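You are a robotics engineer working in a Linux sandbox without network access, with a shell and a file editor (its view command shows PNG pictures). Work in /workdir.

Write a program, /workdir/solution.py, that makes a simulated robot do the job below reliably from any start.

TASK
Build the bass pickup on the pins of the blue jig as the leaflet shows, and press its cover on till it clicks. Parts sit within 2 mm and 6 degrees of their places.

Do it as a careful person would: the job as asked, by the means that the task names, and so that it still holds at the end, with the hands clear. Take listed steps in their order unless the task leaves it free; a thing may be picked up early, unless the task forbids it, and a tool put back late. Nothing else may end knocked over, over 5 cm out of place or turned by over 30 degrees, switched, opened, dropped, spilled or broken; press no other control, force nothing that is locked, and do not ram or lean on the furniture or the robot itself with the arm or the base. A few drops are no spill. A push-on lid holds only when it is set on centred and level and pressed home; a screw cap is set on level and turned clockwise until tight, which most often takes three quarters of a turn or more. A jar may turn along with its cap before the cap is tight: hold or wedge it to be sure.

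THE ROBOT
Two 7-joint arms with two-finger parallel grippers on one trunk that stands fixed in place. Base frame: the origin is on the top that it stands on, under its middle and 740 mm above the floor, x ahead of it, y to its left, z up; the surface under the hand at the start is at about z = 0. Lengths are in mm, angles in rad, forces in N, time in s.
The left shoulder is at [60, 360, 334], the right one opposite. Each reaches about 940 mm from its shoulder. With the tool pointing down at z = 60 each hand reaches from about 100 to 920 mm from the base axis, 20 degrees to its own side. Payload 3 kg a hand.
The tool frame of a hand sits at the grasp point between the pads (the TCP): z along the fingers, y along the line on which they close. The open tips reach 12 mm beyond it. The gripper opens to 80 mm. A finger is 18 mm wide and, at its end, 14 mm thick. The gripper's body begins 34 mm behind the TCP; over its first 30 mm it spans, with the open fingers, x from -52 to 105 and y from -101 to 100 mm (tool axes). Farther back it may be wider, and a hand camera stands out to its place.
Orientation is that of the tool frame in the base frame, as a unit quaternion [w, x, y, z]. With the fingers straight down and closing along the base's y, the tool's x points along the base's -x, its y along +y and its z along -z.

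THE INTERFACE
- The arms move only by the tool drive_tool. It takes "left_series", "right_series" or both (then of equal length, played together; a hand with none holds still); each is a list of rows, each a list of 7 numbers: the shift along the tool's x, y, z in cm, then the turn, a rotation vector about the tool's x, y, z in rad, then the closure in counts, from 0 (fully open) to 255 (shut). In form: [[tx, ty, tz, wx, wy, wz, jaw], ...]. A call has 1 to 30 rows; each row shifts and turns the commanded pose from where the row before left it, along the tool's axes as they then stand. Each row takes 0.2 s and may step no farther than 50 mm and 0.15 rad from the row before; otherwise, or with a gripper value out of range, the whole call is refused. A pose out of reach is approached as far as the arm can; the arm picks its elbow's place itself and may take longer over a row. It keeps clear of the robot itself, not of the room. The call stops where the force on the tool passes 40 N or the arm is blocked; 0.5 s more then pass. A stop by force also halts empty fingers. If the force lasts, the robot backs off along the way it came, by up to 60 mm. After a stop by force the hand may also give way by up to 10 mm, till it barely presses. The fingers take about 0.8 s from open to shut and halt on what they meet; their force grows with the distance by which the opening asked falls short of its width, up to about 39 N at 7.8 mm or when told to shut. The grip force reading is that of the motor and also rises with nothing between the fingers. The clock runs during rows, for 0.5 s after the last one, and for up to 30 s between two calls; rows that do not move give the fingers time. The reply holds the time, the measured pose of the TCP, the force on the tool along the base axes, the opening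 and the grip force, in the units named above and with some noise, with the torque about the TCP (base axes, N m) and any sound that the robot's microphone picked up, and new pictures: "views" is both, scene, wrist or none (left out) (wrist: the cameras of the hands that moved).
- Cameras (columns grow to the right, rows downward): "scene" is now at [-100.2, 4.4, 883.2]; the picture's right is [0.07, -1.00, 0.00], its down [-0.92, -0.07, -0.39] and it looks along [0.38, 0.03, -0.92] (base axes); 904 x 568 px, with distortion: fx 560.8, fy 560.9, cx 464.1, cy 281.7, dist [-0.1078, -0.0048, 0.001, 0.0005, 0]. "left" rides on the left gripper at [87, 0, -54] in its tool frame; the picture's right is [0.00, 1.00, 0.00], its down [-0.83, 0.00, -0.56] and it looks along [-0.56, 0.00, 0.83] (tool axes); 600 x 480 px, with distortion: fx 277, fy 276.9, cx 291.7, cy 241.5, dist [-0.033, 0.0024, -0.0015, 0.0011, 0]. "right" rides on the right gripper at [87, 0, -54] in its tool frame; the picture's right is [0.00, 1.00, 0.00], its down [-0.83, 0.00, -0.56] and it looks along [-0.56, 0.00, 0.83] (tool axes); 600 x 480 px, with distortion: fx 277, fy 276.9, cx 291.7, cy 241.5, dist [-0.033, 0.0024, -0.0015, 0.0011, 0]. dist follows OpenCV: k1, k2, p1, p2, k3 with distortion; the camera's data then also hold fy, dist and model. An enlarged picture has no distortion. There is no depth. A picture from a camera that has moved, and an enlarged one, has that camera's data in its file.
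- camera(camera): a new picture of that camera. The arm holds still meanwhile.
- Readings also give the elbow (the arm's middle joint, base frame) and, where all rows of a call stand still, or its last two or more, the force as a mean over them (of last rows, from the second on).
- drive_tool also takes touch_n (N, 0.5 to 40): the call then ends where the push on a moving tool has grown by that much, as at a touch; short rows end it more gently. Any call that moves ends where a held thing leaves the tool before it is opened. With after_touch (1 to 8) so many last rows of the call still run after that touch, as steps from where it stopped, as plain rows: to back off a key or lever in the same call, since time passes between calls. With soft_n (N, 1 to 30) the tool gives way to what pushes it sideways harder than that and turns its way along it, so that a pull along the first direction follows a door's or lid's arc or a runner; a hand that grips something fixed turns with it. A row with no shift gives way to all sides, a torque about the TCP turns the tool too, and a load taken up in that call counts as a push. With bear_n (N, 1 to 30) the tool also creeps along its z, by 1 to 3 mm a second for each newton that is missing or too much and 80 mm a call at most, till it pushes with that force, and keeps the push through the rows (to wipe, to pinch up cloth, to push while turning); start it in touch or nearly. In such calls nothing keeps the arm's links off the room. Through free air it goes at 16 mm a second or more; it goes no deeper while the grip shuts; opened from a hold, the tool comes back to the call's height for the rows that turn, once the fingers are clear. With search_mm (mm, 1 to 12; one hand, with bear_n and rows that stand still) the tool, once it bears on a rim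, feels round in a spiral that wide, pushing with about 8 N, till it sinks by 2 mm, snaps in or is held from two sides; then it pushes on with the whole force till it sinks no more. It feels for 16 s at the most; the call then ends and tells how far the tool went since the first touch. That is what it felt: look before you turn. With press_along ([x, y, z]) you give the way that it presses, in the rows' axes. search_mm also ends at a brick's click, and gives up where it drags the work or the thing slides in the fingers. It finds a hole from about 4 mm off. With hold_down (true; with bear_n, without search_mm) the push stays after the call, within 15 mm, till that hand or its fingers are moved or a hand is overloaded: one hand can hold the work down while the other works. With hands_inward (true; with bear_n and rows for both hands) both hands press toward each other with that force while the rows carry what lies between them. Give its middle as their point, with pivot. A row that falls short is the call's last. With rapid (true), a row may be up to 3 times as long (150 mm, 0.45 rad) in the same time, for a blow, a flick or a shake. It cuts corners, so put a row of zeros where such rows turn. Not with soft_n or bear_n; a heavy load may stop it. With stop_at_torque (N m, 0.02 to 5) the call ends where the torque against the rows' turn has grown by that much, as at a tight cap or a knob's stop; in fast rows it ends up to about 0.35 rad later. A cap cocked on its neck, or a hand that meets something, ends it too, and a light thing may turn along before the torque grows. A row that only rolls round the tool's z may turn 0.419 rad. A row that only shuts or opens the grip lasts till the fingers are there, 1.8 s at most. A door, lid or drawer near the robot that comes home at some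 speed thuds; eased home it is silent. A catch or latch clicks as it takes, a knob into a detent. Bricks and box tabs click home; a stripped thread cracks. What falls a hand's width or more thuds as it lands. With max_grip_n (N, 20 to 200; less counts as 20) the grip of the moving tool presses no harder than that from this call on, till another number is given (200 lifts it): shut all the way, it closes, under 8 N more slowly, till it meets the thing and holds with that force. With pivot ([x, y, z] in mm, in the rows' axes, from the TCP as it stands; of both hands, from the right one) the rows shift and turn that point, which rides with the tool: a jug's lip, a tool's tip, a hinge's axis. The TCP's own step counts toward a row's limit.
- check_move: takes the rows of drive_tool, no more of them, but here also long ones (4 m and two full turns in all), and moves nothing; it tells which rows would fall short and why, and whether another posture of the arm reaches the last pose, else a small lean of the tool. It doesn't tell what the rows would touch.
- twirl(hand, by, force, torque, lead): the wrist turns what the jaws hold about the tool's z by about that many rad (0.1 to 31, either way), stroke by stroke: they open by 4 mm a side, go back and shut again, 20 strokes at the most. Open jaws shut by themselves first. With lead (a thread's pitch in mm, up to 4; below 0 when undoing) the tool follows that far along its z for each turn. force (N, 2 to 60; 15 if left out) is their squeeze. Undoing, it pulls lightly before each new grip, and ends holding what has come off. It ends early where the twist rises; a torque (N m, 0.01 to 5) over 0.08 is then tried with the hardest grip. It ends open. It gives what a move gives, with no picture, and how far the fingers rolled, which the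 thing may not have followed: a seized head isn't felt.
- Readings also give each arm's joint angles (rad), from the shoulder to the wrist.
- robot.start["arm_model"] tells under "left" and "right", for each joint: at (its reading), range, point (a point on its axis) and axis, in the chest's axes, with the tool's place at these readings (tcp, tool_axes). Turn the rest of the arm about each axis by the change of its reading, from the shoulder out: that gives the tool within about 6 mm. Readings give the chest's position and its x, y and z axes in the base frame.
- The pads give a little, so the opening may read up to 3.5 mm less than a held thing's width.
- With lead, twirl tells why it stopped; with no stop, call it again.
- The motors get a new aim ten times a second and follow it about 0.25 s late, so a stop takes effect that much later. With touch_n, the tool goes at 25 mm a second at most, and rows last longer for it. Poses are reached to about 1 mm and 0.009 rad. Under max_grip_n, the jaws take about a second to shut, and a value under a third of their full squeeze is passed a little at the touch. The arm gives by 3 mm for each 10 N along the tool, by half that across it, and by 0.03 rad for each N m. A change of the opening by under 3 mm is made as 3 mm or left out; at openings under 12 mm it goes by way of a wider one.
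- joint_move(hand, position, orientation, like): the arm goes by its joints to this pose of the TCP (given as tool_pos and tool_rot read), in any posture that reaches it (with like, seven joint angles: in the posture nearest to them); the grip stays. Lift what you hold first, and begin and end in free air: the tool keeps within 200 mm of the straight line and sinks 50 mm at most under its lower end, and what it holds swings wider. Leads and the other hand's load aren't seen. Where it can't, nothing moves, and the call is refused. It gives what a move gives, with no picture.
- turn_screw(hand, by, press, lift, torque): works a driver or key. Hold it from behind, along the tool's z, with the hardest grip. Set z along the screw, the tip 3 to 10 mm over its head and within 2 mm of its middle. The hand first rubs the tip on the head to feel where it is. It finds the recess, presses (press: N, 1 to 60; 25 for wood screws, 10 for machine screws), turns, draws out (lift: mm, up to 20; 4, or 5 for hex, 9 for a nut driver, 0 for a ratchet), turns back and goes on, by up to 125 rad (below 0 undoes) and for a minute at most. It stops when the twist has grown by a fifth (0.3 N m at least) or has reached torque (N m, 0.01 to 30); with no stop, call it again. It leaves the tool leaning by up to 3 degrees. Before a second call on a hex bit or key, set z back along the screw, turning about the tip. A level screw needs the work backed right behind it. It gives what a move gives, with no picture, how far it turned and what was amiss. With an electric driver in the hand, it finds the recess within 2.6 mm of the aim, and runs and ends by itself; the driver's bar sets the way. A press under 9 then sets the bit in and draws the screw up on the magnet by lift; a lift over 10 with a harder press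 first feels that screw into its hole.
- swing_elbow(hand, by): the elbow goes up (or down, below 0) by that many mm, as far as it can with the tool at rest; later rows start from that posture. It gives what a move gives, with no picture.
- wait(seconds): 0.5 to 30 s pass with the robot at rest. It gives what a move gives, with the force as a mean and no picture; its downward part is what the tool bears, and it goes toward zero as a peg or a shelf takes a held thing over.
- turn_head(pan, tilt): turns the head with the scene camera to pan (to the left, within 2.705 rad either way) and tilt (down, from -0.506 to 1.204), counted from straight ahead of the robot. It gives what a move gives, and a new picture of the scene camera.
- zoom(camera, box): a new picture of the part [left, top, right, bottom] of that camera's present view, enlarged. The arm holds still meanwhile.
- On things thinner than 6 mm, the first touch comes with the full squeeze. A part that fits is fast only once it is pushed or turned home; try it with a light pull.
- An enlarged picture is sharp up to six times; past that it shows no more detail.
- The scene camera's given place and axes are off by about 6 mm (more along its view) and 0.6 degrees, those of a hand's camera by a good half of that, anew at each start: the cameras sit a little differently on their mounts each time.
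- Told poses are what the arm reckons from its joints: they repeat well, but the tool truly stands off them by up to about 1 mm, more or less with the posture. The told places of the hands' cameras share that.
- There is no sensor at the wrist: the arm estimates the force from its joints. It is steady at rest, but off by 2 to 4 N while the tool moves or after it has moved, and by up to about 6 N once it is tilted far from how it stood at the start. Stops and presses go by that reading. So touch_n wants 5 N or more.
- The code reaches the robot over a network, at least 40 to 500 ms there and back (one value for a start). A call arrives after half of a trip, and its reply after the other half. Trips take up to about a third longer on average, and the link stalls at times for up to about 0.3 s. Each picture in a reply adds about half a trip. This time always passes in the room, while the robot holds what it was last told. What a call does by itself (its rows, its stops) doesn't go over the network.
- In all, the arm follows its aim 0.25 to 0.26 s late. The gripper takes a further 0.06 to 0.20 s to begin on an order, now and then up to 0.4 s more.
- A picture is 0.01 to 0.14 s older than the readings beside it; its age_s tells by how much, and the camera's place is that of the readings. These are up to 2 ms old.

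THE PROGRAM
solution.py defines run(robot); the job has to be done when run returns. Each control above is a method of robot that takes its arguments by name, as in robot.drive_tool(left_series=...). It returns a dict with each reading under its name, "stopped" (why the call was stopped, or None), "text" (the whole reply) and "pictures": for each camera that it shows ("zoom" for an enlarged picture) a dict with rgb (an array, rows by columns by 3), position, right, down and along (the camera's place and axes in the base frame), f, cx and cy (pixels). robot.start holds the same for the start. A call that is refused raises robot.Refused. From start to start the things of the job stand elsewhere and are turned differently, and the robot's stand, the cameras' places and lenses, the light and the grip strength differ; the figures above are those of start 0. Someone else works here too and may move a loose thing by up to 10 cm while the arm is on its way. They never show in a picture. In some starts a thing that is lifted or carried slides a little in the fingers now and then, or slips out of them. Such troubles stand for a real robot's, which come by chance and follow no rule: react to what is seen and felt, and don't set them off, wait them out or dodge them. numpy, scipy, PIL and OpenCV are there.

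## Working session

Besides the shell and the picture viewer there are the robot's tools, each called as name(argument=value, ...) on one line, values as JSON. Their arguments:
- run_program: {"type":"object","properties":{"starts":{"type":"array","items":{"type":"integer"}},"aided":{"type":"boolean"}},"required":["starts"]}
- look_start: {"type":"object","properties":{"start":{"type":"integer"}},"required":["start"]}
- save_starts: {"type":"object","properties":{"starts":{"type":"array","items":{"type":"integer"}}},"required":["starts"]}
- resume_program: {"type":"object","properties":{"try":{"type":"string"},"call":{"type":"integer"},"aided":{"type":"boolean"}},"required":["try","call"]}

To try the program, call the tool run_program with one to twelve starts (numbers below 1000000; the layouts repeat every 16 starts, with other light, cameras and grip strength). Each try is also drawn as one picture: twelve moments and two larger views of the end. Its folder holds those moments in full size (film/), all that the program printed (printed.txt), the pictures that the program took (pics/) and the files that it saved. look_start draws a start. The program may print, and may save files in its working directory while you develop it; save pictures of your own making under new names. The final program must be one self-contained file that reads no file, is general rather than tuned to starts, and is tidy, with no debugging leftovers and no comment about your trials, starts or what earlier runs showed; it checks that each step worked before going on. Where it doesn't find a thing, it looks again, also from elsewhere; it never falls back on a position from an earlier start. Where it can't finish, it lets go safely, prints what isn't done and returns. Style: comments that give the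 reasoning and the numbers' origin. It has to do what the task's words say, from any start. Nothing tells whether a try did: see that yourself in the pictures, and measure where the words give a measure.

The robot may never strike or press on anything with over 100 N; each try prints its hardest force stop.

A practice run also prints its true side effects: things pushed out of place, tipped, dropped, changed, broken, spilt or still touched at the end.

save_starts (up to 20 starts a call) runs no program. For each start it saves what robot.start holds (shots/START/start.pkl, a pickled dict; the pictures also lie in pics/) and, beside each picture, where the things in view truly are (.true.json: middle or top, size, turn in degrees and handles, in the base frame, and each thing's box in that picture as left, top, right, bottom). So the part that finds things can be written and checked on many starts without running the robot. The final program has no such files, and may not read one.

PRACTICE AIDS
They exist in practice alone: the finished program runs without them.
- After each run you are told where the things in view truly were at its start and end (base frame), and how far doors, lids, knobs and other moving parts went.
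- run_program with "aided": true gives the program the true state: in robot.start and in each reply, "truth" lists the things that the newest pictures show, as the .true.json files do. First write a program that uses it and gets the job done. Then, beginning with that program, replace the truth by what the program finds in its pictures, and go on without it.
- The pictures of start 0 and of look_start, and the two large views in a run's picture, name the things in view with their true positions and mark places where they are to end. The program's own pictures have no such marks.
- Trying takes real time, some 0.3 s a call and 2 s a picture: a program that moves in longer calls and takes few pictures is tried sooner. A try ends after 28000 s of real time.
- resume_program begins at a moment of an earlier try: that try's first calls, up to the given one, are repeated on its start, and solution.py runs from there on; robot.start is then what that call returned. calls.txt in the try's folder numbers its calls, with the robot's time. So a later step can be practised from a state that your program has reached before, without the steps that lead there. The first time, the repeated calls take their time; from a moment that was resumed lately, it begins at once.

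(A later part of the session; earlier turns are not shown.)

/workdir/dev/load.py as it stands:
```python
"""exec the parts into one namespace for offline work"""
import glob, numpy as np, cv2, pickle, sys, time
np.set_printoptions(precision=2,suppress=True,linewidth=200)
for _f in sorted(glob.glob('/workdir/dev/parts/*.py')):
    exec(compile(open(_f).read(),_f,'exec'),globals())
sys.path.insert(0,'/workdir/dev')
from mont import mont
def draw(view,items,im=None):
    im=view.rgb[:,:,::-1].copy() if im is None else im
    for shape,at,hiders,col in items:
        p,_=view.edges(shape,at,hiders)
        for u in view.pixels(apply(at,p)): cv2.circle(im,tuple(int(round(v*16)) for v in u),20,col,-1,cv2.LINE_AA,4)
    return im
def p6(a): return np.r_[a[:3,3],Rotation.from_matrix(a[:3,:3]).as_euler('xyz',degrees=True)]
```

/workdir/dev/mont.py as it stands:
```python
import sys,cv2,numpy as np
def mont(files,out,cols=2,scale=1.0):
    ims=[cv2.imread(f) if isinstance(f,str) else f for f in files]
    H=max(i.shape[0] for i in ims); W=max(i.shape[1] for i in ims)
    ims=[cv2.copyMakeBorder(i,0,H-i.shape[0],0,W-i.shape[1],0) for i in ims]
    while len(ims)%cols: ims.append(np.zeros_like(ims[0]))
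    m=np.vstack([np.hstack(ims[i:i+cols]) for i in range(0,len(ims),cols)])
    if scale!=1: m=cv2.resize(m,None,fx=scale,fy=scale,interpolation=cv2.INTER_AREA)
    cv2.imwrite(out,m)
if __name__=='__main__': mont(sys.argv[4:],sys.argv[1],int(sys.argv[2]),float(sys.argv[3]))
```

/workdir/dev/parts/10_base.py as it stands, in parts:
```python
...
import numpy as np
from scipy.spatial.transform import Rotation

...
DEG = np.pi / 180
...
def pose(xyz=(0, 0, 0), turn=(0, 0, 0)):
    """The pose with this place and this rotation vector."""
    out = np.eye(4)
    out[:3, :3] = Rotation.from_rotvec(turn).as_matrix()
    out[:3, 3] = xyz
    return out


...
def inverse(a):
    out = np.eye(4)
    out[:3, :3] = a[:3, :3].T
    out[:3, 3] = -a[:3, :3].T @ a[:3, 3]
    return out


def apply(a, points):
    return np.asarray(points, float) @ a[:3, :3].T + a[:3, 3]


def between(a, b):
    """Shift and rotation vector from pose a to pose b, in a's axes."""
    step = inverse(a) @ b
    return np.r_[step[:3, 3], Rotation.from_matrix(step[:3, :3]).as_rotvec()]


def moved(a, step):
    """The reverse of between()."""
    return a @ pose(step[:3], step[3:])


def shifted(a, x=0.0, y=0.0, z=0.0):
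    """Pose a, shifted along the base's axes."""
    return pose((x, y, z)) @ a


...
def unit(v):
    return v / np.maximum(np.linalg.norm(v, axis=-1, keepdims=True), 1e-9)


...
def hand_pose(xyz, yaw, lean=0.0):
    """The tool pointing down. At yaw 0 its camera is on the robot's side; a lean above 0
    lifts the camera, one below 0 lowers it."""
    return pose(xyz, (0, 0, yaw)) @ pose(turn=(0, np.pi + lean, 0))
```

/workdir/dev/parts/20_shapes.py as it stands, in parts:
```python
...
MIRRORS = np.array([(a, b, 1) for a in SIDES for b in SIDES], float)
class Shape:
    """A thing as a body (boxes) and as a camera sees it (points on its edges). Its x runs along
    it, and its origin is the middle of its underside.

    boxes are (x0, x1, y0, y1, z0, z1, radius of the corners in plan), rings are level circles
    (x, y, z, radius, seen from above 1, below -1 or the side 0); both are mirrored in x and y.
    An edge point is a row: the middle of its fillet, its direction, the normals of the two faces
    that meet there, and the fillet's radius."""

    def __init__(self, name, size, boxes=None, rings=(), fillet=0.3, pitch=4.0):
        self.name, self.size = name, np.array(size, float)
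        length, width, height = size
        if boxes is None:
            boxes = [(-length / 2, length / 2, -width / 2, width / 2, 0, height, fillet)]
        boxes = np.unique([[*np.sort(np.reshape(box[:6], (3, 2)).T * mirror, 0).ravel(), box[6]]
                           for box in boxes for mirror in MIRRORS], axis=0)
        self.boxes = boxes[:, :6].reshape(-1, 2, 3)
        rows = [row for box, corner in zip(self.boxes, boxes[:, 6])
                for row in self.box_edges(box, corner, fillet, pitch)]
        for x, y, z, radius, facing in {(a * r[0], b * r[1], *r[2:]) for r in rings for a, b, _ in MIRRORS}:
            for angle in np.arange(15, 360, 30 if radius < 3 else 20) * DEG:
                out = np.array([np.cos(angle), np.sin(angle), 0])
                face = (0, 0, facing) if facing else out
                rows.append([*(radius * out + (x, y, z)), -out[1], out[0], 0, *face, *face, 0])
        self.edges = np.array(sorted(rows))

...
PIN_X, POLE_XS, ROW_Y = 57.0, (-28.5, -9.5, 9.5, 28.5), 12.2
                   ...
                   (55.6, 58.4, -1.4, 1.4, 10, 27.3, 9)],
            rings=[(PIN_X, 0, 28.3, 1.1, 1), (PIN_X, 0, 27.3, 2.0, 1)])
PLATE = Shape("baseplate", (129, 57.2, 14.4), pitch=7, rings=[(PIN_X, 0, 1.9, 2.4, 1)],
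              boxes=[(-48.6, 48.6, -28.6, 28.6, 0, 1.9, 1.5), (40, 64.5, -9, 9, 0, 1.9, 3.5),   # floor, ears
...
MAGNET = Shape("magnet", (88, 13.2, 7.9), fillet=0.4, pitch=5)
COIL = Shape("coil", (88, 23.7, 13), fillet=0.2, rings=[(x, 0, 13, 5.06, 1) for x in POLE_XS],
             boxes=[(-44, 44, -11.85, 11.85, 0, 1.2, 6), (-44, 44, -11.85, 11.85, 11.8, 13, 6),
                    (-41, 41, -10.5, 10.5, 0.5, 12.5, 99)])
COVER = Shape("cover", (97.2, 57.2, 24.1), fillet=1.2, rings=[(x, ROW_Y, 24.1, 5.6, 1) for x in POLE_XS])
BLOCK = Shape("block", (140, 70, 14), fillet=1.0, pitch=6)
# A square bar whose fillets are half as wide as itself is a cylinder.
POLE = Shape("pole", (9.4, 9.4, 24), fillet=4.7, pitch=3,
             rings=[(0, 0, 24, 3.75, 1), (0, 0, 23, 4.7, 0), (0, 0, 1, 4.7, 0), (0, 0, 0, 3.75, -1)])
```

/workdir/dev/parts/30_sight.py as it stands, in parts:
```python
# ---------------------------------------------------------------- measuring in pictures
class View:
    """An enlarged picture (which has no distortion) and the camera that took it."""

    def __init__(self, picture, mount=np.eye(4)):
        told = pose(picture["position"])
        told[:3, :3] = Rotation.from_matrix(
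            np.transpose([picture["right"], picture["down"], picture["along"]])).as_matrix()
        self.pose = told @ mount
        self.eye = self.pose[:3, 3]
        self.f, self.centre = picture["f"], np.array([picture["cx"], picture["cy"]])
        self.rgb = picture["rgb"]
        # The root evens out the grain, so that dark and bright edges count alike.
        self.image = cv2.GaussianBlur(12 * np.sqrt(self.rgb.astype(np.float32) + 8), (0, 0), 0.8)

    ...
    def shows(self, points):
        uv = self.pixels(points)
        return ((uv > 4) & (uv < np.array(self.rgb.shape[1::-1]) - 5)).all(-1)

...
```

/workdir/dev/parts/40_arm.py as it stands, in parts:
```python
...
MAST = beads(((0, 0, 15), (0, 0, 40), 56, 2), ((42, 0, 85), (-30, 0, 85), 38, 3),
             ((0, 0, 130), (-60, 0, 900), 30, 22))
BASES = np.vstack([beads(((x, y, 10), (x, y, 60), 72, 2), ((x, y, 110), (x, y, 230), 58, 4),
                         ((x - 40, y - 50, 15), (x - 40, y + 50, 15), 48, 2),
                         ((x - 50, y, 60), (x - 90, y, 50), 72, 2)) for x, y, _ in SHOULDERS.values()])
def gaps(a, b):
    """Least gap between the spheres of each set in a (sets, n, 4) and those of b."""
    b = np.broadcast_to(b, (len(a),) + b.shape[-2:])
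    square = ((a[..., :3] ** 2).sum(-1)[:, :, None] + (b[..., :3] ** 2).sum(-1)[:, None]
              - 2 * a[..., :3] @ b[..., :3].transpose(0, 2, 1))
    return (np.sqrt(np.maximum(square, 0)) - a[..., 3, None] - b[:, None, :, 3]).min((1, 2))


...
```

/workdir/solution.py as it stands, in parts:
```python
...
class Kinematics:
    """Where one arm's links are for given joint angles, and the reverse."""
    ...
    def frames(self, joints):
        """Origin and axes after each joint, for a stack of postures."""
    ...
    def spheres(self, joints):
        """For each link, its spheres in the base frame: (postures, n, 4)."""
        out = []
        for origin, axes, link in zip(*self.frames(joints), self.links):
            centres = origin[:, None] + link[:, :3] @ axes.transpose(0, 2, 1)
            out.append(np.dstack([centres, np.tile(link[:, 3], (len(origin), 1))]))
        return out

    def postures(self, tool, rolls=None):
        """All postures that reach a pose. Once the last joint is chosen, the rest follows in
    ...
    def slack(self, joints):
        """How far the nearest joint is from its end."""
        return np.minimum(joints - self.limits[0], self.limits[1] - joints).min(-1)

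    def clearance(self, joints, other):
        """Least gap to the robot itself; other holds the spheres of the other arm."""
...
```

```bash
cd /workdir && python3 - <<'EOF'
import re
p='dev/parts/20_shapes.py'; s=open(p).read()
s=s.replace('''(x, y, z, radius, seen from above 1, below -1 or the side 0); both are mirrored in x and y.''','''(x, y, z, radius, and how many degrees the two faces there look up); both are mirrored in x and y.''')
s=s.replace('''        for x, y, z, radius, facing in {(a * r[0], b * r[1], *r[2:]) for r in rings for a, b, _ in MIRRORS}:
            for angle in np.arange(15, 360, 30 if radius < 3 else 20) * DEG:
                out = np.array([np.cos(angle), np.sin(angle), 0])
                face = (0, 0, facing) if facing else out
                rows.append([*(radius * out + (x, y, z)), -out[1], out[0], 0, *face, *face, 0])
''','''        for x, y, z, radius, *ups in {(a * r[0], b * r[1], *r[2:]) for r in rings for a, b, _ in MIRRORS}:
            for angle in np.arange(15, 360, 30 if radius < 3 else 20) * DEG:
                out = np.array([np.cos(angle), np.sin(angle), 0])
                faces = np.ravel([out * np.cos(up * DEG) + (0, 0, np.sin(up * DEG)) for up in ups])
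                rows.append([*(radius * out + (x, y, z)), -out[1], out[0], 0, *faces, 0])
''')
s=s.replace("rings=[(PIN_X, 0, 28.3, 1.1, 1), (PIN_X, 0, 27.3, 2.0, 1)]","rings=[(PIN_X, 0, 28.3, 1.1, 45, 90), (PIN_X, 0, 27.3, 2.0, 0, 45)]")
s=s.replace("(PIN_X, 0, 1.9, 2.4, 1)","(PIN_X, 0, 1.9, 2.4, 90, 90)").replace("(x, 0, 13, 5.06, 1)","(x, 0, 13, 5.06, 90, 90)")
s=s.replace('''COVER = Shape("cover", (97.2, 57.2, 24.1), fillet=1.2, rings=[(x, ROW_Y, 24.1, 5.6, 1) for x in POLE_XS])
BLOCK = Shape("block", (140, 70, 14), fillet=1.0, pitch=6)''','''COVER = Shape("cover", (97.2, 57.2, 24.1), fillet=1.2,
              rings=[(x, ROW_Y, 24.1, 5.6, 90, 90) for x in POLE_XS])
BLOCK = Shape("block", (136, 70, 14), fillet=1.0, pitch=6, rings=[(x, 18, 14, 5.2, 90, 90) for x in (17, 51)])''')
s=s.replace("rings=[(0, 0, 24, 3.75, 1), (0, 0, 23, 4.7, 0), (0, 0, 1, 4.7, 0), (0, 0, 0, 3.75, -1)])","""rings=[(0, 0, 24, 3.75, 45, 90), (0, 0, 23, 4.7, 0, 45),
                    (0, 0, 1, 4.7, 0, -45), (0, 0, 0, 3.75, -45, -90)])""")
open(p,'w').write(s)
p='dev/parts/30_sight.py'; s=open(p).read()
s=s.replace('''    def __init__(self, picture, mount=np.eye(4)):
        told = pose(picture["position"])
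        told[:3, :3] = Rotation.from_matrix(
            np.transpose([picture["right"], picture["down"], picture["along"]])).as_matrix()
        self.pose = told @ mount
        self.eye = self.pose[:3, 3]
''','''    def __init__(self, picture, camera):
        self.pose, self.eye = camera, camera[:3, 3]
''')
s=s.replace('''class View:''','''def told_camera(picture):
    """The camera's pose as the robot tells it: x to the picture's right, y down, z ahead."""
    axes = np.transpose([picture["right"], picture["down"], picture["along"]])
    return pose(picture["position"], Rotation.from_matrix(axes).as_rotvec())


class View:''')
open(p,'w').write(s)
EOF
cat > dev/parts/50_room.py <<'EOF'
# ---------------------------------------------------------------- what the hands must keep off
class Thing:
    """A thing in the room. doubt is how many mm its place may be off in plan."""

    def __init__(self, shape, at, doubt):
        self.shape, self.at, self.doubt = shape, at, doubt
        self.fitted = False               # it is part of the pickup on the jig

    @property
    def middle(self):
        return apply(self.at, (0, 0, self.shape.size[2] / 2))

    def corners(self, at=None):
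        box = self.shape.size * (MIRRORS / (2, 2, 1))
        return apply(self.at if at is None else at, np.vstack([box, box * (1, 1, 0)]))


class Solids:
    """A set of boxes, given as (pose, boxes in its axes, mm to grow them by in plan)."""

    def __init__(self, bodies):
        self.axes = np.array([at[:3, :3] for at, boxes, _ in bodies for _ in boxes])
        self.middles = np.vstack([apply(at, boxes.mean(1)) for at, boxes, _ in bodies])
        self.halves = np.vstack([(boxes[:, 1] - boxes[:, 0]) / 2 + grown * (1 - at[2, :3] ** 2)
                                 for at, boxes, grown in bodies])

    def ball_gaps(self, balls):
        """Least gap to each set of spheres (sets, n, 4)."""
        local = (balls[..., :3] @ self.axes.transpose(1, 0, 2).reshape(3, -1)).reshape(*balls.shape[:2], -1, 3)
        beyond = abs(local - np.einsum("mi,mij->mj", self.middles, self.axes)) - self.halves
        return (outside(beyond).min(2) - balls[..., 3]).min(1)

    def box_gaps(self, poses, boxes):
        """Least gap to the boxes for each of their poses. It is taken along the axes of either
        box, which may understate the gap but never overstates it."""
        poses = np.reshape(poses, (-1, 4, 4))
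        halves = (boxes[:, 1] - boxes[:, 0]) / 2
        turn = poses[:, None, :3, :3].swapaxes(2, 3) @ self.axes
        offset = (self.middles - poses[:, None, :3, 3]) @ poses[:, :3, :3]
        offset = offset[:, :, None] - boxes.mean(1)
        mine = abs(offset) - halves - self.halves[:, None] @ abs(turn).swapaxes(2, 3)
        theirs = abs(offset @ turn) - self.halves[:, None] - halves @ abs(turn)
        return np.maximum(outside(mine), outside(theirs)).min((1, 2))


def outside(beyond):
    """Signed distance from a box, given how far a point lies beyond its faces along each axis."""
    return np.sqrt((np.maximum(beyond, 0) ** 2).sum(-1)) + np.minimum(beyond.max(-1), 0)


def finger_boxes(inner, outer=None):
    """The room that both fingers take between two openings, in the tool's axes. A finger is 18
    by 14 at its end and thickens from 9 mm behind the TCP."""
    a, b = inner / 2, (inner if outer is None else outer) / 2
    boxes = np.array([[(-9, a, -9), (9, b + 14, TIP)], [(-10, a + 4, -22), (10, b + 21, -9)],
                      [(-11, a, -36), (11, b + 28, -22)]])
    return np.vstack([boxes, np.sort(boxes * (1, -1, 1), axis=1)])


TIP = 12.0
# The table's box ends 2.5 mm under its top, so that fingers 3 mm clear of everything may still
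# come within half a millimetre of it.
TABLE = (np.eye(4), np.array([[(-2000, -2000, -500), (2000, 2000, -2.5)]]), 0)


class Room:
    """The things on the table, and the fixtures (pose, boxes, doubt) round them."""

    def __init__(self):
        self.things, self.fixtures = [], []

    def all(self, shape, fitted=None):
        return [t for t in self.things if t.shape is shape and fitted in (None, t.fitted)]

    def solids(self, *but):
        return Solids([TABLE] + self.fixtures
                      + [(t.at, t.shape.boxes, t.doubt) for t in self.things if t not in but])

    def hiders(self, *but):
        return [(t.at, t.shape.boxes) for t in self.things if t not in but]
EOF
cat > dev/parts/60_motion.py <<'EOF'
# ---------------------------------------------------------------- moving an arm
class Setback(Exception):
    """A step did not work out; the job goes on from what a new look shows."""


# Where the robot says a hand camera rides, in the tool's axes.
CAMERA = pose((86.65, 0, -53.65), (0, 0, 90 * DEG)) @ pose(turn=(-34.2 * DEG, 0, 0))
# Folded up over its own side of the table, an arm hides little and is out of the other's way.
PARKED = np.array([0, -0.5, 0, 2.3, 0, 1.34, 0])
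SELF_GAP = 20.0


class Arm:
    """One arm with its hand, its camera, and what it holds."""

    def __init__(self, robot, side, room, readings):
        self.robot, self.side, self.room, self.readings = robot, side, room, readings
        self.model = Kinematics(side, robot.start)
        self.other = None
        self.aim = self.tool              # the commanded pose, from which the next row counts
        self.opening = 80.0               # as commanded
        self.mount = np.eye(4)            # from the told camera to the true one
        self.held, self.hold = None, None  # a thing, and its pose in the tool's axes

    def read(self, name):
        return np.array(self.readings[f"{self.side}_{name}"], float)

    @property
    def tool(self):
        return pose(self.read("tool_pos"), Rotation.from_quat(np.roll(self.read("tool_rot"), -1)).as_rotvec())

    @property
    def joints(self):
        return self.read("joint angles")

    @property
    def width(self):
        return float(self.read("gripper_width"))

    def note(self, reply):
        self.readings.update(reply)
        if self.held:
            self.held.at = self.tool @ self.hold
        return reply

    # ---- straight moves
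    def rows(self, legs):
        """Rows through legs of (pose, mm a row); a row turns by 0.004 rad for each of those mm."""
        rows, at, jaw = [], self.aim, round(255 * (1 - self.opening / 80))
        for goal, pace in legs:
            shift, turn = goal[:3, 3] - at[:3, 3], between(at, goal)[3:]
            count = max(1, int(np.ceil(max(np.linalg.norm(shift) / pace,
                                           np.linalg.norm(turn) / min(0.14, 0.01 * pace)) - 0.01)))
            for i in range(count):
                local = shift @ (at @ pose(turn=turn * i / count))[:3, :3]
                rows.append([*(local / count / 10).tolist(), *(turn / count).tolist(), jaw])
            at = goal
        return rows

    def drive(self, *legs, **options):
        """Move along the legs. The reply's "stopped" tells whether something ended it early."""
        rows = self.rows(legs)
        for first in range(0, len(rows), 30):
            reply = self.note(self.robot.drive_tool(**{self.side + "_series": rows[first:first + 30]}, **options))
            if reply["stopped"]:
                break
        # After a stop, or where the arm fell short, the next row counts from where the tool is.
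        arrived = not reply["stopped"] and "bear_n" not in options
        self.aim = legs[-1][0] if arrived else self.tool
        return reply

    def can_drive(self, *poses):
        text = self.robot.check_move(**{self.side + "_series": self.rows([(p, 40) for p in poses])})["text"]
        return "fall short" not in text

    def set_opening(self, opening, **options):
        self.opening = float(np.clip(opening, 0, 80))
        return self.drive((self.aim, 1), **options)

    # ---- postures and paths
    def self_gaps(self, joints):
        return self.model.clearance(joints, np.hstack(self.other.model.spheres(self.other.joints))[0])

    def tool_boxes(self):
        boxes = finger_boxes(self.width)
        if self.held:
            corners = self.held.corners(self.hold)
            boxes = np.vstack([boxes, [[corners.min(0), corners.max(0)]]])
        return boxes

    def room_gaps(self, joints, solids):
        return solids.ball_gaps(np.hstack(self.model.spheres(joints)[1:]))

    def strain(self, joints):
        """How awkward postures are: the robot steers its rows toward an upright elbow, and cannot
        follow them well near the end of a joint."""
        return (abs(joints[:, 2]) + 0.6 * abs(joints[:, 4]) + 0.15 * abs(joints[:, 0])
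                + 6 * np.maximum(0.3 - self.model.slack(joints), 0))

    def best_postures(self, poses, solids):
        """Clear postures for a series of nearby poses, each next to the one before, and their
        cost; None if there are none."""
        chain = cost = None
        for at in poses:
            joints = self.model.postures(at)
            if len(joints):
                own, room = self.self_gaps(joints), self.room_gaps(joints, solids)
                extra = self.strain(joints) + 0.05 * np.maximum(45 - own, 0) + 0.1 * np.maximum(12 - room, 0)
                clear = (own > SELF_GAP) & (room > 3)
                joints, extra = joints[clear], extra[clear]
            if not len(joints):
                return None
            if chain is None:
                chain, cost = joints[:, None], extra
                continue
            change = abs(joints[:, None] - chain[:, -1]).max(2)
            total = cost + np.where(change < 0.6, change, np.inf)
            chain, cost = np.concatenate([chain[total.argmin(1)], joints[:, None]], 1), total.min(1) + extra
        return (chain[cost.argmin()], cost.min() / len(poses)) if np.isfinite(cost.min()) else None

    def margins(self, joints, solids):
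        """By how much each posture is clearer than a passing arm needs to be: (postures, 3)."""
        origins, axes = self.model.frames(joints)
        tools = np.tile(np.eye(4), (len(joints), 1, 1))
        tools[:, :3, :3], tools[:, :3, 3] = axes[6], origins[6]
        return np.c_[self.self_gaps(joints) - SELF_GAP - 10, self.room_gaps(joints, solids) - 20,
                     solids.box_gaps(tools, self.tool_boxes()) - 15]

    def route(self, goal, refused):
        """A short chain of postures to the goal whose straight joint moves are clear: a lazy
        search through the two ends lifted, and more and more postures drawn round them."""
        solids, start = self.room.solids(self.held), self.joints
        nodes = [start, goal]
        for end, lift in itertools.product((start, goal), (35, 100)):
            near = self.model.postures(shifted(self.model.tool(end), z=lift))
            if len(near):
                nodes.append(near[abs(near - end).max(1).argmin()])
        # An end may be closer to things than a passing arm should be; no closer, then, near it.
        allowed = np.minimum(self.margins(np.array([start, goal]), solids), 0) - 1
        random, known = np.random.default_rng(len(refused)), {}

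        def clear(a, b):
            if not any(abs(np.r_[a, b] - move).max() < 0.1 for move in refused):
                line = np.linspace(a, b, int(abs(b - a).max() / 0.04) + 2)
                near = np.clip(2 - 3 * abs(line[:, None] - np.array([start, goal])).max(2), 0, 1)
                return (self.margins(line, solids) > (near[..., None] * allowed).min(1)).all()

        for spread in (0, 0.2, 0.4, 0.6, 0.9):
            if spread:
                drawn = random.dirichlet((0.6, 0.6, 0.6), 60) @ [start, goal, PARKED]
                drawn = np.clip(drawn + spread * random.normal(size=drawn.shape), *(self.model.limits.T + (0.1, -0.1)).T)
                nodes += list(drawn[(self.margins(drawn, solids) > 0).all(1)][:25])
            lengths = 0.3 + np.linalg.norm((np.array(nodes)[:, None] - nodes) * (2, 2, 1.5, 2, 1, 1, 0.5), axis=2)
            for _ in range(150):
                for (i, j), good in known.items():
                    lengths[i, j] *= bool(good)
                before = dijkstra(lengths, indices=0, return_predecessors=True)[1]
                if before[1] < 0:
                    break
                path = [1]
                while path[0]:
                    path.insert(0, before[path[0]])
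                for i, j in zip(path, path[1:]):
                    if (i, j) not in known:
                        known[i, j] = clear(nodes[i], nodes[j])
                    if not known[i, j]:
                        break
                else:
                    return [nodes[i] for i in path[1:]]
        raise Setback("no clear way for the arm")

    def travel(self, goal):
        """Go to a posture by the joints. joint_move knows nothing of the room and picks its own
        way, so it gets short pieces of a checked route."""
        refused = []
        while abs(goal - self.joints).max() > 0.01 and len(refused) < 4:
            try:
                for node in self.route(goal, refused):
                    start = self.joints
                    for joints in np.linspace(start, node, int((abs(node - start) * STRIDES).max()) + 2)[1:]:
                        self.joint_move(joints)
                return
            except self.robot.Refused:
                refused.append(np.r_[start, node])
        if refused:
            raise Setback("the robot finds no way there")

    def joint_move(self, joints):
        goal = self.model.tool(joints)
        reply = self.note(self.robot.joint_move(
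            hand=self.side, position=goal[:3, 3].tolist(), like=joints.tolist(),
            orientation=np.roll(Rotation.from_matrix(goal[:3, :3]).as_quat(), 1).tolist()))
        self.aim = self.tool if reply["stopped"] else goal
        if reply["stopped"]:
            raise Setback(f"the arm was stopped on its way: {reply['stopped']}")

    # ---- the hand's camera
    def look(self, points, border=8.0):
        """An enlarged view of these points and border mm round them."""
        camera = self.tool @ CAMERA @ self.mount
        local = apply(inverse(camera), points)
        local[:, 2] = np.maximum(local[:, 2], 10)
        lens = self.robot.start["pictures"][self.side]
        size = np.array(lens["rgb"].shape[1::-1])
        uv, pad = local[:, :2] / local[:, 2:] * lens["f"] + (lens["cx"], lens["cy"]), border * lens["f"] / local[:, 2:]
        low, high = (uv - pad).min(0), (uv + pad).max(0)
        # Past six times a picture gains nothing.
        span = size * np.clip(((high - low) / size).max(), 1 / 6, 1)
        corner = np.clip((low + high - span) / 2, 0, size - span)
        picture = self.robot.zoom(camera=self.side, box=[*corner.tolist(), *(corner + span).tolist()])["pictures"]["zoom"]
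        # The picture's axes are told more finely than the tool's; its place is taken from the
        # tool's, so that both share one error.
        camera = told_camera(picture)
        camera[:3, 3] = self.read("tool_pos") + camera[:3, :3] @ CAMERA[:3, :3].T @ CAMERA[:3, 3]
        view = View(picture, camera @ self.mount)
        view.tool = camera @ inverse(CAMERA)
        return view


STRIDES = 1 / np.array([0.8, 0.8, 0.8, 0.8, 1.2, 1.2, 2.5])
EOF
sed -i 's/^from scipy.spatial.transform import Rotation/from scipy.sparse.csgraph import dijkstra\nfrom scipy.spatial.transform import Rotation/' dev/parts/10_base.py
cat > dev/build.py <<'EOF'
"""python3 dev/build.py [extra files...]: parts (+ extra, for probes) -> solution.py"""
import glob,sys
files=sorted(glob.glob('/workdir/dev/parts/*.py'))+sys.argv[1:]
open('/workdir/solution.py','w').write('\n\n\n'.join(open(f).read().strip('\n') for f in files)+'\n')
EOF
cat > dev/p1.py <<'EOF'
import pickle, time
np.set_printoptions(precision=2,suppress=True,linewidth=200)
def setup(robot):
    room=Room(); rd=dict(robot.start)
    arms={s:Arm(robot,s,room,rd) for s in('left','right')}
    arms['left'].other,arms['right'].other=arms['right'],arms['left']
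    room.fixtures.append((np.eye(4),np.array([[(500,-500,0),(900,900,262.)]]),0))
    return room,arms
def e6(a,b):
    d=between(b,a); return np.r_[a[:3,3]-b[:3,3],np.degrees(b[:3,:3]@d[3:])]
def run(robot):
    room,arms=setup(robot); log=[]
    for a in arms.values():
        a.drive((shifted(a.aim,z=60),40)); a.travel(PARKED); print(a.side,a.tool[:3,3],a.readings['time'])
    for a,xy in((arms['left'],(300,330)),(arms['right'],(330,-380))):
        goal=hand_pose((*xy,90),0)
        q,c=a.best_postures([goal],room.solids()); a.travel(q[0]); print(q,c,e6(a.tool,goal),a.readings['time'])
        for w in(80,40,0):
            a.set_opening(w)
            for ys in ([(-1,),(1,),(-1,1)] if w==80 else [(-1,1)]):
                pts=[apply(a.tool,(x,s*(w/2+y),z)) for x in(-9,9) for y in(0,14) for z in(-10,12) for s in ys]
                v=a.look(np.array(pts),4); log.append(dict(side=a.side,w=a.width,cmd=w,view=dict(rgb=v.rgb,f=v.f,cx=v.centre[0],cy=v.centre[1]),pose=v.pose,tool=v.tool))
        a.set_opening(20)
        if a.side=='left': a.travel(PARKED)
    pickle.dump(log,open('log.pkl','wb'))
    a=arms['right']
    rng=np.random.default_rng(0)
    for trial in range(6):
        goal=hand_pose((rng.uniform(280,350),rng.uniform(-200,50),70),rng.choice([-90,90])*DEG)
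        q,c=a.best_postures([goal,shifted(goal,z=25)],room.solids()); a.travel(q[1])
        print('--',goal[:3,3],q[0],'hover',e6(a.tool,shifted(goal,z=25)))
        for z in(12,6,3,0):
            g=shifted(goal,z=z); a.drive((g,4 if z>6 else 1.5)); print(z,e6(a.tool,g),a.read('force'))
        a.note(robot.wait(seconds=2)); print('wait',e6(a.tool,g))
        d=unit(rng.normal(size=3))
        legs=[(moved(g,np.array([1,1,1,.004,.004,.006])*amp*(-1)**k),50) for k,amp in enumerate(np.linspace(1.2,.15,10))]
        a.drive(*legs,(g,50)); print('dither',e6(a.tool,g),a.read('force'))
        for k in range(2):
            g=shifted(g,z=-2); a.drive((g,1)); print('down2',e6(a.tool,g))
        a.drive((shifted(goal,z=25),20))
    print(a.readings['time'])
EOF
python3 dev/build.py dev/p1.py && python3 -c "import solution"
```

```text
(no output)
```

run_program(starts=[0], aided=true)

```text
start 0: the program ran to its end; ended at 155 s after 104 calls; force stops 0; side effects: none; picture: runs/010_start0/film.png
truly, at the start (base frame, mm): brass baseplate middle [264.0, 72.0, 7.0], turned 60.0 degrees; ceramic bar magnet middle [493.0, -178.0, 4.0], turned -86.0 degrees; maple spacer middle [318.0, -162.0, 4.0], turned -101.0 degrees; wound coil middle [197.0, -49.0, 7.0], turned 169.0 degrees; maple spacer middle [438.0, -168.0, 4.0], turned -89.0 degrees; wound coil middle [317.0, 224.0, 7.0], turned -108.0 degrees; steel pole piece middle [236.0, -90.0, 12.0], turned 108.0 degrees; steel pole piece middle [416.0, -55.0, 12.0], turned 31.0 degrees; steel pole piece middle [78.0, -246.0, 12.0], turned -119.0 degrees; steel pole piece middle [432.0, -101.0, 12.0], turned -77.0 degrees; steel pole piece middle [103.0, -172.0, 12.0], turned 13.0 degrees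; steel pole piece middle [354.0, -158.0, 12.0], turned -111.0 degrees; steel pole piece middle [294.0, -34.0, 12.0], turned 142.0 degrees; steel pole piece middle [427.0, -274.0, 12.0], turned -46.0 degrees; cream pickup cover middle [430.0, 185.0, 12.0], turned -66.0 degrees; bass pickup leaflet middle [623.0, -24.0, 133.0], turned -88.0 degrees
truly, at the end (base frame, mm): brass baseplate middle [264.0, 72.0, 7.0], turned 60.0 degrees; ceramic bar magnet middle [493.0, -178.0, 4.0], turned -86.0 degrees; maple spacer middle [318.0, -162.0, 4.0], turned -101.0 degrees; wound coil middle [148.0, -66.0, 7.0], turned 165.0 degrees; maple spacer middle [438.0, -168.0, 4.0], turned -89.0 degrees; wound coil middle [317.0, 224.0, 7.0], turned -108.0 degrees; steel pole piece middle [236.0, -90.0, 12.0], turned 108.0 degrees; steel pole piece middle [416.0, -55.0, 12.0], turned 31.0 degrees; steel pole piece middle [78.0, -246.0, 12.0], turned -119.0 degrees; steel pole piece middle [432.0, -101.0, 12.0], turned -77.0 degrees; steel pole piece middle [103.0, -172.0, 12.0], turned 13.0 degrees; steel pole piece middle [294.0, -34.0, 12.0], turned 142.0 degrees; steel pole piece middle [427.0, -274.0, 12.0], turned -46.0 degrees; cream pickup cover middle [430.0, 185.0, 12.0], turned -66.0 degrees; pole block middle [249.0, -167.0, 7.0], turned -92.0 degrees; bass pickup leaflet middle [623.0, -24.0, 133.0], turned -88.0 degrees
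 -0.08 -0.  ] [-0.7  0.8  1.7]
6 [-0.16 -0.27 -0.5  -0.16 -0.   -0.  ] [ 0.3 -0.1  0.5]
3 [ 0.04 -0.27  0.1  -0.08 -0.08 -0.  ] [0.5 1.8 1.9]
0 [ 0.44  0.43 -0.5  -0.08 -0.08 -0.  ] [1.4 0.1 1.6]
wait [ 0.44  0.23 -0.4  -0.08 -0.08 -0.  ]
dither [ 0.24  0.03 -0.4  -0.08 -0.08 -0.  ] [-0.8  1.1  0.2]
down2 [ 0.04  0.33 -0.6  -0.08 -0.08 -0.  ]
down2 [ 0.24 -0.07 -0.1  -0.08 -0.08 -0.  ]
-- [280.19  14.35  70.  ] [ 1.04  0.24 -0.    2.6   0.    0.29 -0.53] hover [-0.29  0.05  0.5  -0.   -0.16  0.  ]
12 [ 0.21  0.25 -0.5  -0.08 -0.08  0.16] [0.  2.1 0.8]
6 [ 0.21  0.25 -0.3  -0.   -0.16  0.16] [-0.2  0.5  1.8]
3 [ 0.31  0.15  0.2  -0.   -0.16  0.16] [ 0.2  0.4 -0.3]
0 [ 0.01 -0.35 -0.9  -0.08 -0.08  0.16] [-0.4  1.3  2.5]
wait [ 0.01 -0.15 -0.6  -0.   -0.16  0.16]
dither [ 0.01  0.15 -0.1  -0.   -0.16  0.08] [1.  1.8 1.1]
down2 [-0.19 -0.05 -0.5  -0.   -0.16  0.08]
down2 [-0.29 -0.25  0.   -0.   -0.16  0.08]
-- [ 317.9  -125.07   70.  ] [-0.82  0.59  1.27  2.75 -1.28  0.59 -3.1 ] hover [ 0.2   0.07  0.    0.24 -0.24  0.08]
12 [ 0.2  -0.13 -0.4   0.24 -0.08 -0.16] [0.8 1.2 1.2]
6 [-0.2   0.07  0.2   0.24 -0.08 -0.16] [0.2 2.  0.8]
3 [-0.2   0.17 -0.1   0.24 -0.08 -0.  ] [1.2 0.8 0.5]
0 [-0.2  -0.43 -0.3   0.24 -0.08 -0.16] [ 1.2 -0.1  3.1]
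wait [-0.1  -0.53 -0.3   0.24 -0.08 -0.16]
dither [-0.1  -0.43 -0.4   0.08 -0.08 -0.  ] [1.6 1.7 2.8]
down2 [ 0.2  -0.23 -0.4   0.08 -0.08 -0.  ]
down2 [ 0.2  -0.23 -0.1   0.08 -0.08 -0.  ]
-- [326.94 -38.2   70.  ] [-0.06  0.35  0.8   2.61 -0.73  0.38 -3.31] hover [ 0.16  0.3  -0.5  -0.16  0.    0.16]
12 [ 0.26 -0.1   0.3  -0.16  0.    0.16] [0.5 1.6 0.9]
6 [-0.04 -0.2   0.4  -0.16  0.    0.16] [1.1 1.1 1.5]
3 [-0.04 -0.5   0.4  -0.16  0.    0.16] [-0.3  0.3  2.3]
0 [-0.24  0.1   0.3  -0.16  0.    0.16] [2.4 1.1 1.4]
wait [-0.14 -0.1   0.3  -0.16  0.    0.16]
dither [-0.04  0.3   0.4   0.   -0.   -0.  ] [-0.4 -0.3  1.2]
down2 [-0.04  0.3   0.1   0.   -0.   -0.  ]
down2 [ 0.36  0.1   0.5   0.   -0.   -0.  ]
-- [327.99 -37.39  70.  ] [ 0.88  0.22  0.    2.65 -0.    0.27 -0.69] hover [ 0.31  0.59  0.1  -0.   -0.16  0.  ]
12 [-0.09 -0.11  0.4  -0.   -0.16  0.  ] [0.6 1.1 2.1]
6 [ 0.01  0.19  0.5  -0.   -0.16  0.  ] [0.5 0.6 1.5]
3 [-0.09  0.09 -0.2  -0.   -0.16  0.  ] [0.8 0.7 1.1]
0 [-0.19  0.09  0.2  -0.   -0.16  0.  ] [0.8 0.3 1. ]
wait [-0.09  0.09  0.3  -0.   -0.16  0.  ]
dither [-0.39 -0.11  0.5   0.    0.16 -0.08] [1.5 2.1 1. ]
down2 [-0.49  0.09  0.1   0.    0.16 -0.08]
down2 [-0.29 -0.21 -0.3   0.    0.16 -0.08]
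155.1
```

```bash
cd /workdir && head -22 runs/010_start0/printed.txt; cat runs/010_start0/calls.txt | cut -c1-170 | head -40; python3 - <<'EOF'
exec(open('/workdir/dev/load.py').read())
L=pickle.load(open('runs/010_start0/log.pkl','rb'))
print([(l['side'],l['w']) for l in L])
mont([l['view']['rgb'][:,:,::-1] for l in L[:3]+L[5:8]+L[3:5]+L[9:]],'pics/a.png',3,1)
EOF
```

```text
left [462.3 359.3 437.3] 3.2
right [ 461.7 -360.6  437.4] 6.0
[[-0.64  0.21  0.92  2.7   2.65 -0.35 -2.41]] 3.0952033396416097 [-0.3  -0.1   0.1   0.11 -0.23  0.  ] 14.5
[[-0.75  0.26  0.81  2.61  2.62 -0.39 -2.6 ]] 3.20291326185511 [-0.4   0.1  -0.3  -0.11 -0.11  0.23] 37.5
-- [ 324.59 -132.55   70.  ] [-0.85  0.59  1.27  2.75 -1.28  0.59 -3.13] hover [-0.19  0.45  0.3   0.08 -0.24  0.16]
12 [ 0.31  0.05 -0.4   0.08 -0.08 -0.  ] [-0.1  2.4  2. ]
6 [ 0.41 -0.45  0.    0.   -0.16 -0.  ] [0.4 1.2 2.5]
3 [ 0.21  0.45 -0.3   0.08 -0.08 -0.  ] [0.4 1.6 1. ]
0 [ 0.11  0.25  0.1   0.08 -0.08 -0.  ] [0.4 0.6 1.8]
wait [ 0.11  0.25  0.1   0.   -0.16 -0.  ]
dither [-0.09  0.05 -0.3   0.   -0.16 -0.  ] [ 1.9 -0.1  1.3]
down2 [ 0.11 -0.05  0.    0.   -0.16 -0.  ]
down2 [ 0.01 -0.05 -0.3   0.   -0.16 -0.  ]
-- [322.46 -17.63  70.  ] [-0.    0.37  0.79  2.57 -0.73  0.4  -3.27] hover [ 0.34  0.23 -0.1  -0.16 -0.   -0.  ]
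12 [ 0.24  0.13 -0.3  -0.08 -0.08 -0.  ] [-0.7  0.8  1.7]
6 [-0.16 -0.27 -0.5  -0.16 -0.   -0.  ] [ 0.3 -0.1  0.5]
3 [ 0.04 -0.27  0.1  -0.08 -0.08 -0.  ] [0.5 1.8 1.9]
0 [ 0.44  0.43 -0.5  -0.08 -0.08 -0.  ] [1.4 0.1 1.6]
wait [ 0.44  0.23 -0.4  -0.08 -0.08 -0.  ]
dither [ 0.24  0.03 -0.4  -0.08 -0.08 -0.  ] [-0.8  1.1  0.2]
down2 [ 0.04  0.33 -0.6  -0.08 -0.08 -0.  ]
down2 [ 0.24 -0.07 -0.1  -0.08 -0.08 -0.  ]
1 1.0 s drive_tool
2 3.2 s joint_move
3 4.2 s drive_tool
4 6.0 s joint_move
5 8.7 s joint_move
6 10.5 s joint_move
7 12.3 s joint_move
8 14.5 s joint_move
9 15.3 s drive_tool
10 15.4 s zoom
11 15.6 s zoom
12 15.8 s zoom
13 17.1 s drive_tool
14 17.2 s zoom
15 18.5 s drive_tool
16 18.6 s zoom
17 19.9 s drive_tool
18 22.8 s joint_move
19 24.6 s joint_move
20 26.6 s joint_move
21 28.5 s joint_move
22 30.6 s joint_move
23 32.5 s joint_move
24 34.2 s joint_move
25 35.8 s joint_move
26 37.5 s joint_move
27 38.4 s drive_tool
28 38.5 s zoom
29 38.6 s zoom
30 38.8 s zoom
31 40.3 s drive_tool
32 40.4 s zoom
33 41.8 s drive_tool
34 41.9 s zoom
35 43.2 s drive_tool
36 45.0 s joint_move
37 46.7 s joint_move
38 48.4 s joint_move
39 50.7 s joint_move
40 52.8 s joint_move
[('left', 80.2), ('left', 80.2), ('left', 80.2), ('left', 39.9), ('left', 0.0), ('right', 80.2), ('right', 80.2), ('right', 80.2), ('right', 39.9), ('right', 0.0)]
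```

View /workdir/pics/a.png

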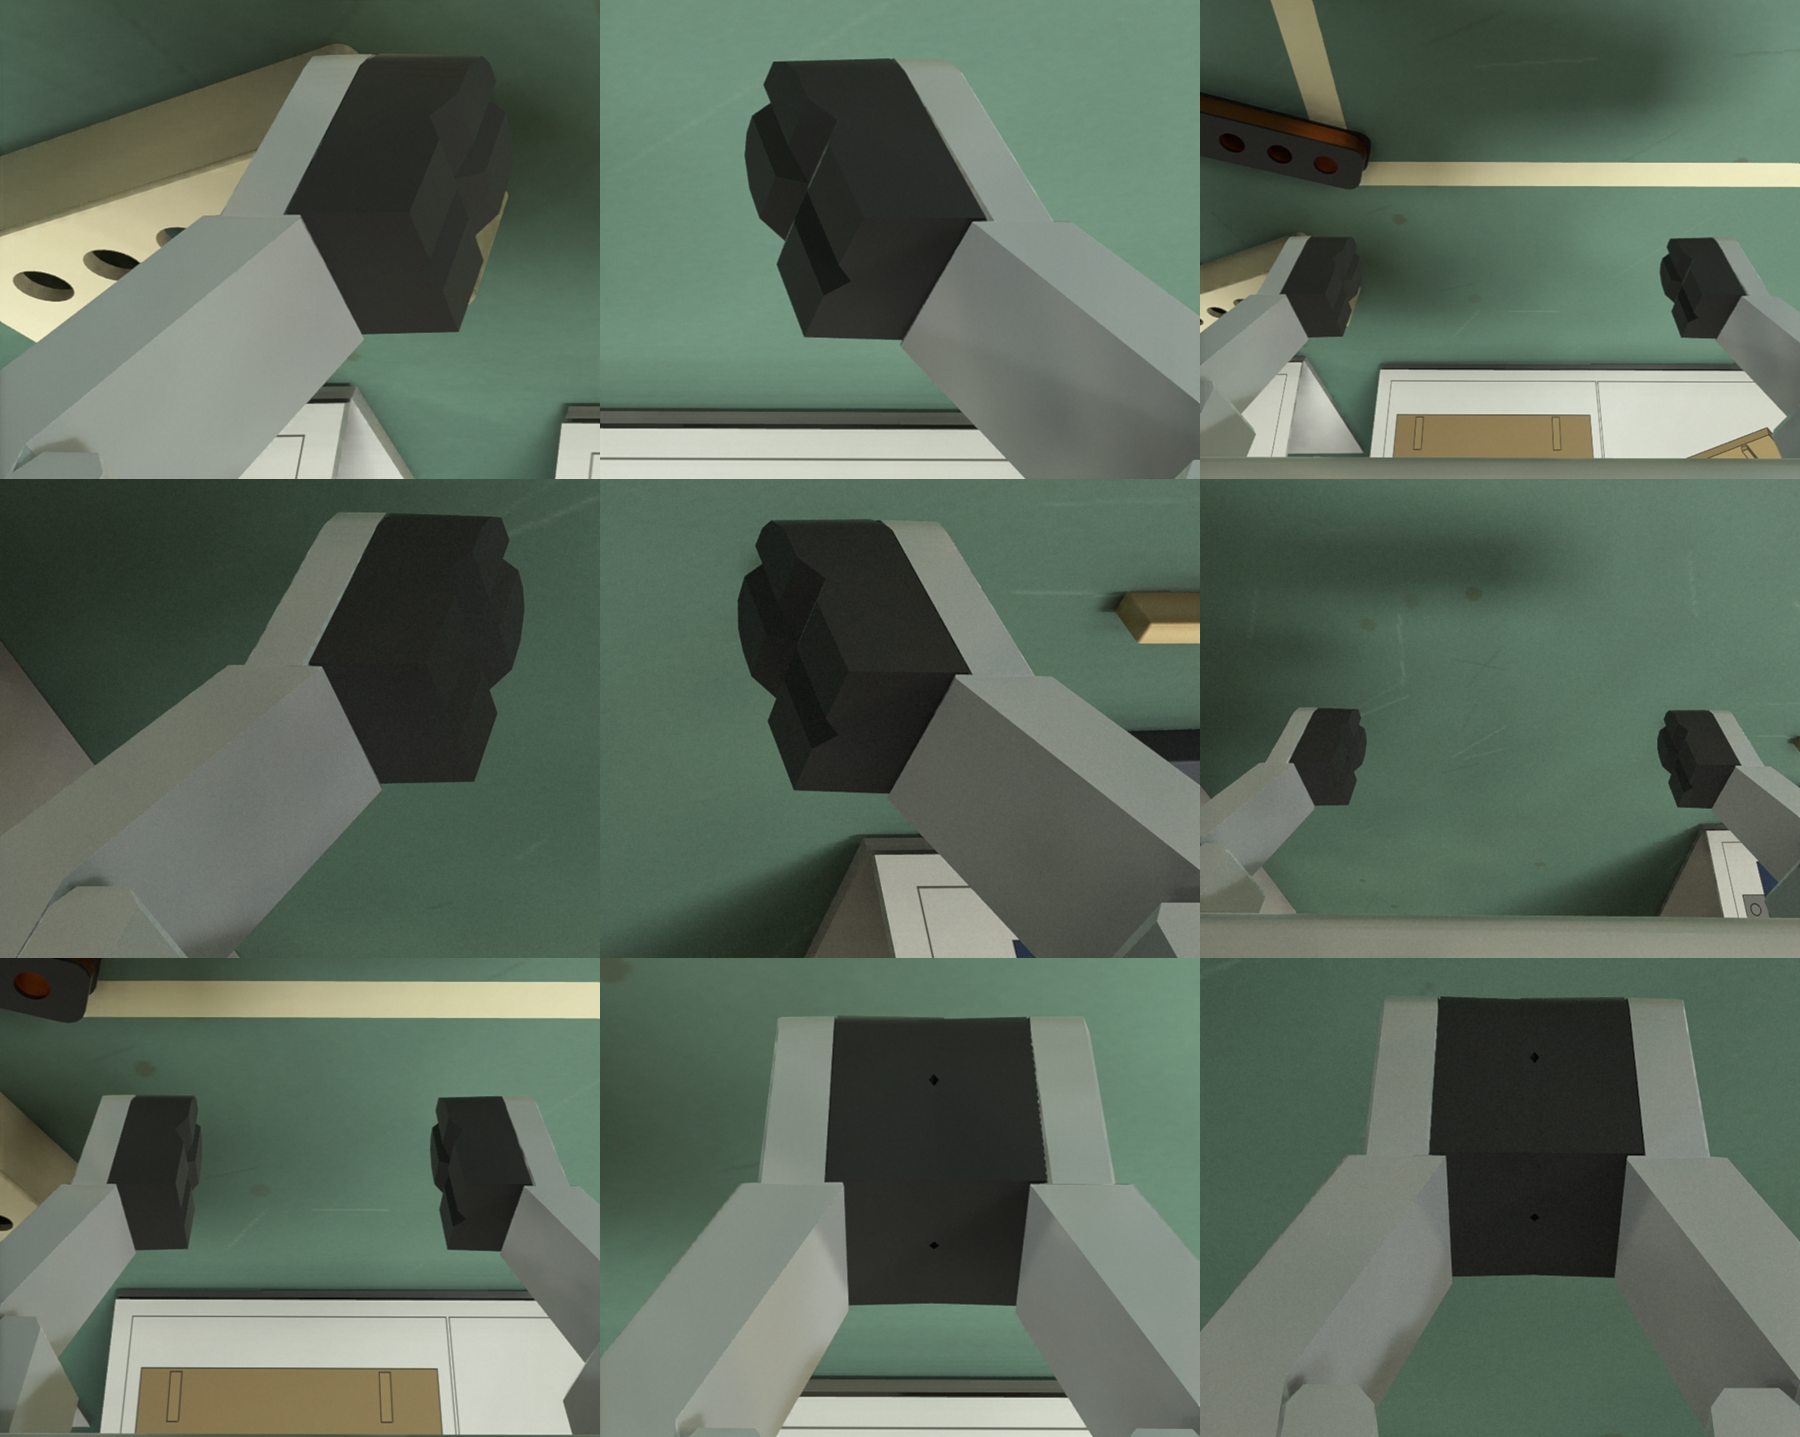

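```bash
cd /workdir && cat > dev/f4.py <<'EOF'
exec(open('/workdir/dev/load.py').read())
class Fake:
    def __init__(s,i): s.start=pickle.load(open(f'shots/{i}/start.pkl','rb'))
rb=Fake(0); room=Room(); rd=dict(rb.start)
for h in('left','right'): rd[h+'_joint angles']=PARKED
arms={s:Arm(rb,s,room,rd) for s in('left','right')}
arms['left'].other,arms['right'].other=arms['right'],arms['left']
a=arms['right']
for xyz in((330,-380,90),(330,-380,20),(280,-380,20),(250,-200,20)):
    q=a.model.postures(hand_pose(xyz,0)); i=np.argsort(a.strain(q))[:3]; q=q[i]
    links=a.model.spheres(q); outer=np.hstack(links[4:]); other=np.hstack(a.other.model.spheres(PARKED))[0]
    print(xyz); print(np.c_[q,gaps(np.hstack(links[2:]),np.vstack([MAST,BASES,other])),gaps(outer,np.hstack(links[:2])),gaps(links[6],np.hstack(links[2:4])),gaps(links[6],links[4][:,:4]),a.room_gaps(q,room.solids())])
EOF
python3 dev/f4.py
```

```text
(330, -380, 90)
[[ -0.75   0.26   0.81   2.61   2.62  -0.39  -2.6  103.09 117.6  252.43 133.75 126.5 ]
 [ -0.66   0.25   0.71   2.6    2.7   -0.38  -2.69 103.09 117.6  253.42 133.81 126.5 ]
 [ -0.82   0.28   0.91   2.62   2.55  -0.4   -2.52 103.09 117.6  251.21 133.56 126.5 ]]
(330, -380, 20)
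[[  0.17   0.39  -0.51   2.73  -1.89  -0.2    1.58  90.39  97.08 271.54 112.26  56.5 ]
 [  0.15   0.39  -0.48   2.71  -1.97  -0.19   1.67  90.39 106.17 272.26 114.3   56.5 ]
 [ -0.32   0.39   0.51   2.73   1.89  -0.2   -1.73  90.39 120.1  272.31 136.81  56.5 ]]
(280, -380, 20)
[[ -0.01   0.34   0.13   2.74   2.56  -0.08  -2.45  41.26  99.03 287.99 149.58  56.5 ]
 [  0.01   0.34   0.13   2.75   2.49  -0.07  -2.36  41.26  99.03 288.06 149.27  56.5 ]
 [  0.03   0.33   0.13   2.77   2.42  -0.06  -2.27  41.26  99.03 288.16 149.01  56.5 ]]
(250, -200, 20)
[[  0.69   0.35   0.28   2.74   2.17  -0.11  -1.22  96.09 119.49 274.83 129.52  56.5 ]
 [  0.68   0.36   0.27   2.72   2.24  -0.12  -1.31  96.09 122.17 275.08 130.35  56.5 ]
 [  0.71   0.34   0.27   2.76   2.1   -0.1   -1.13  96.09 116.66 274.68 128.97  56.5 ]]
```

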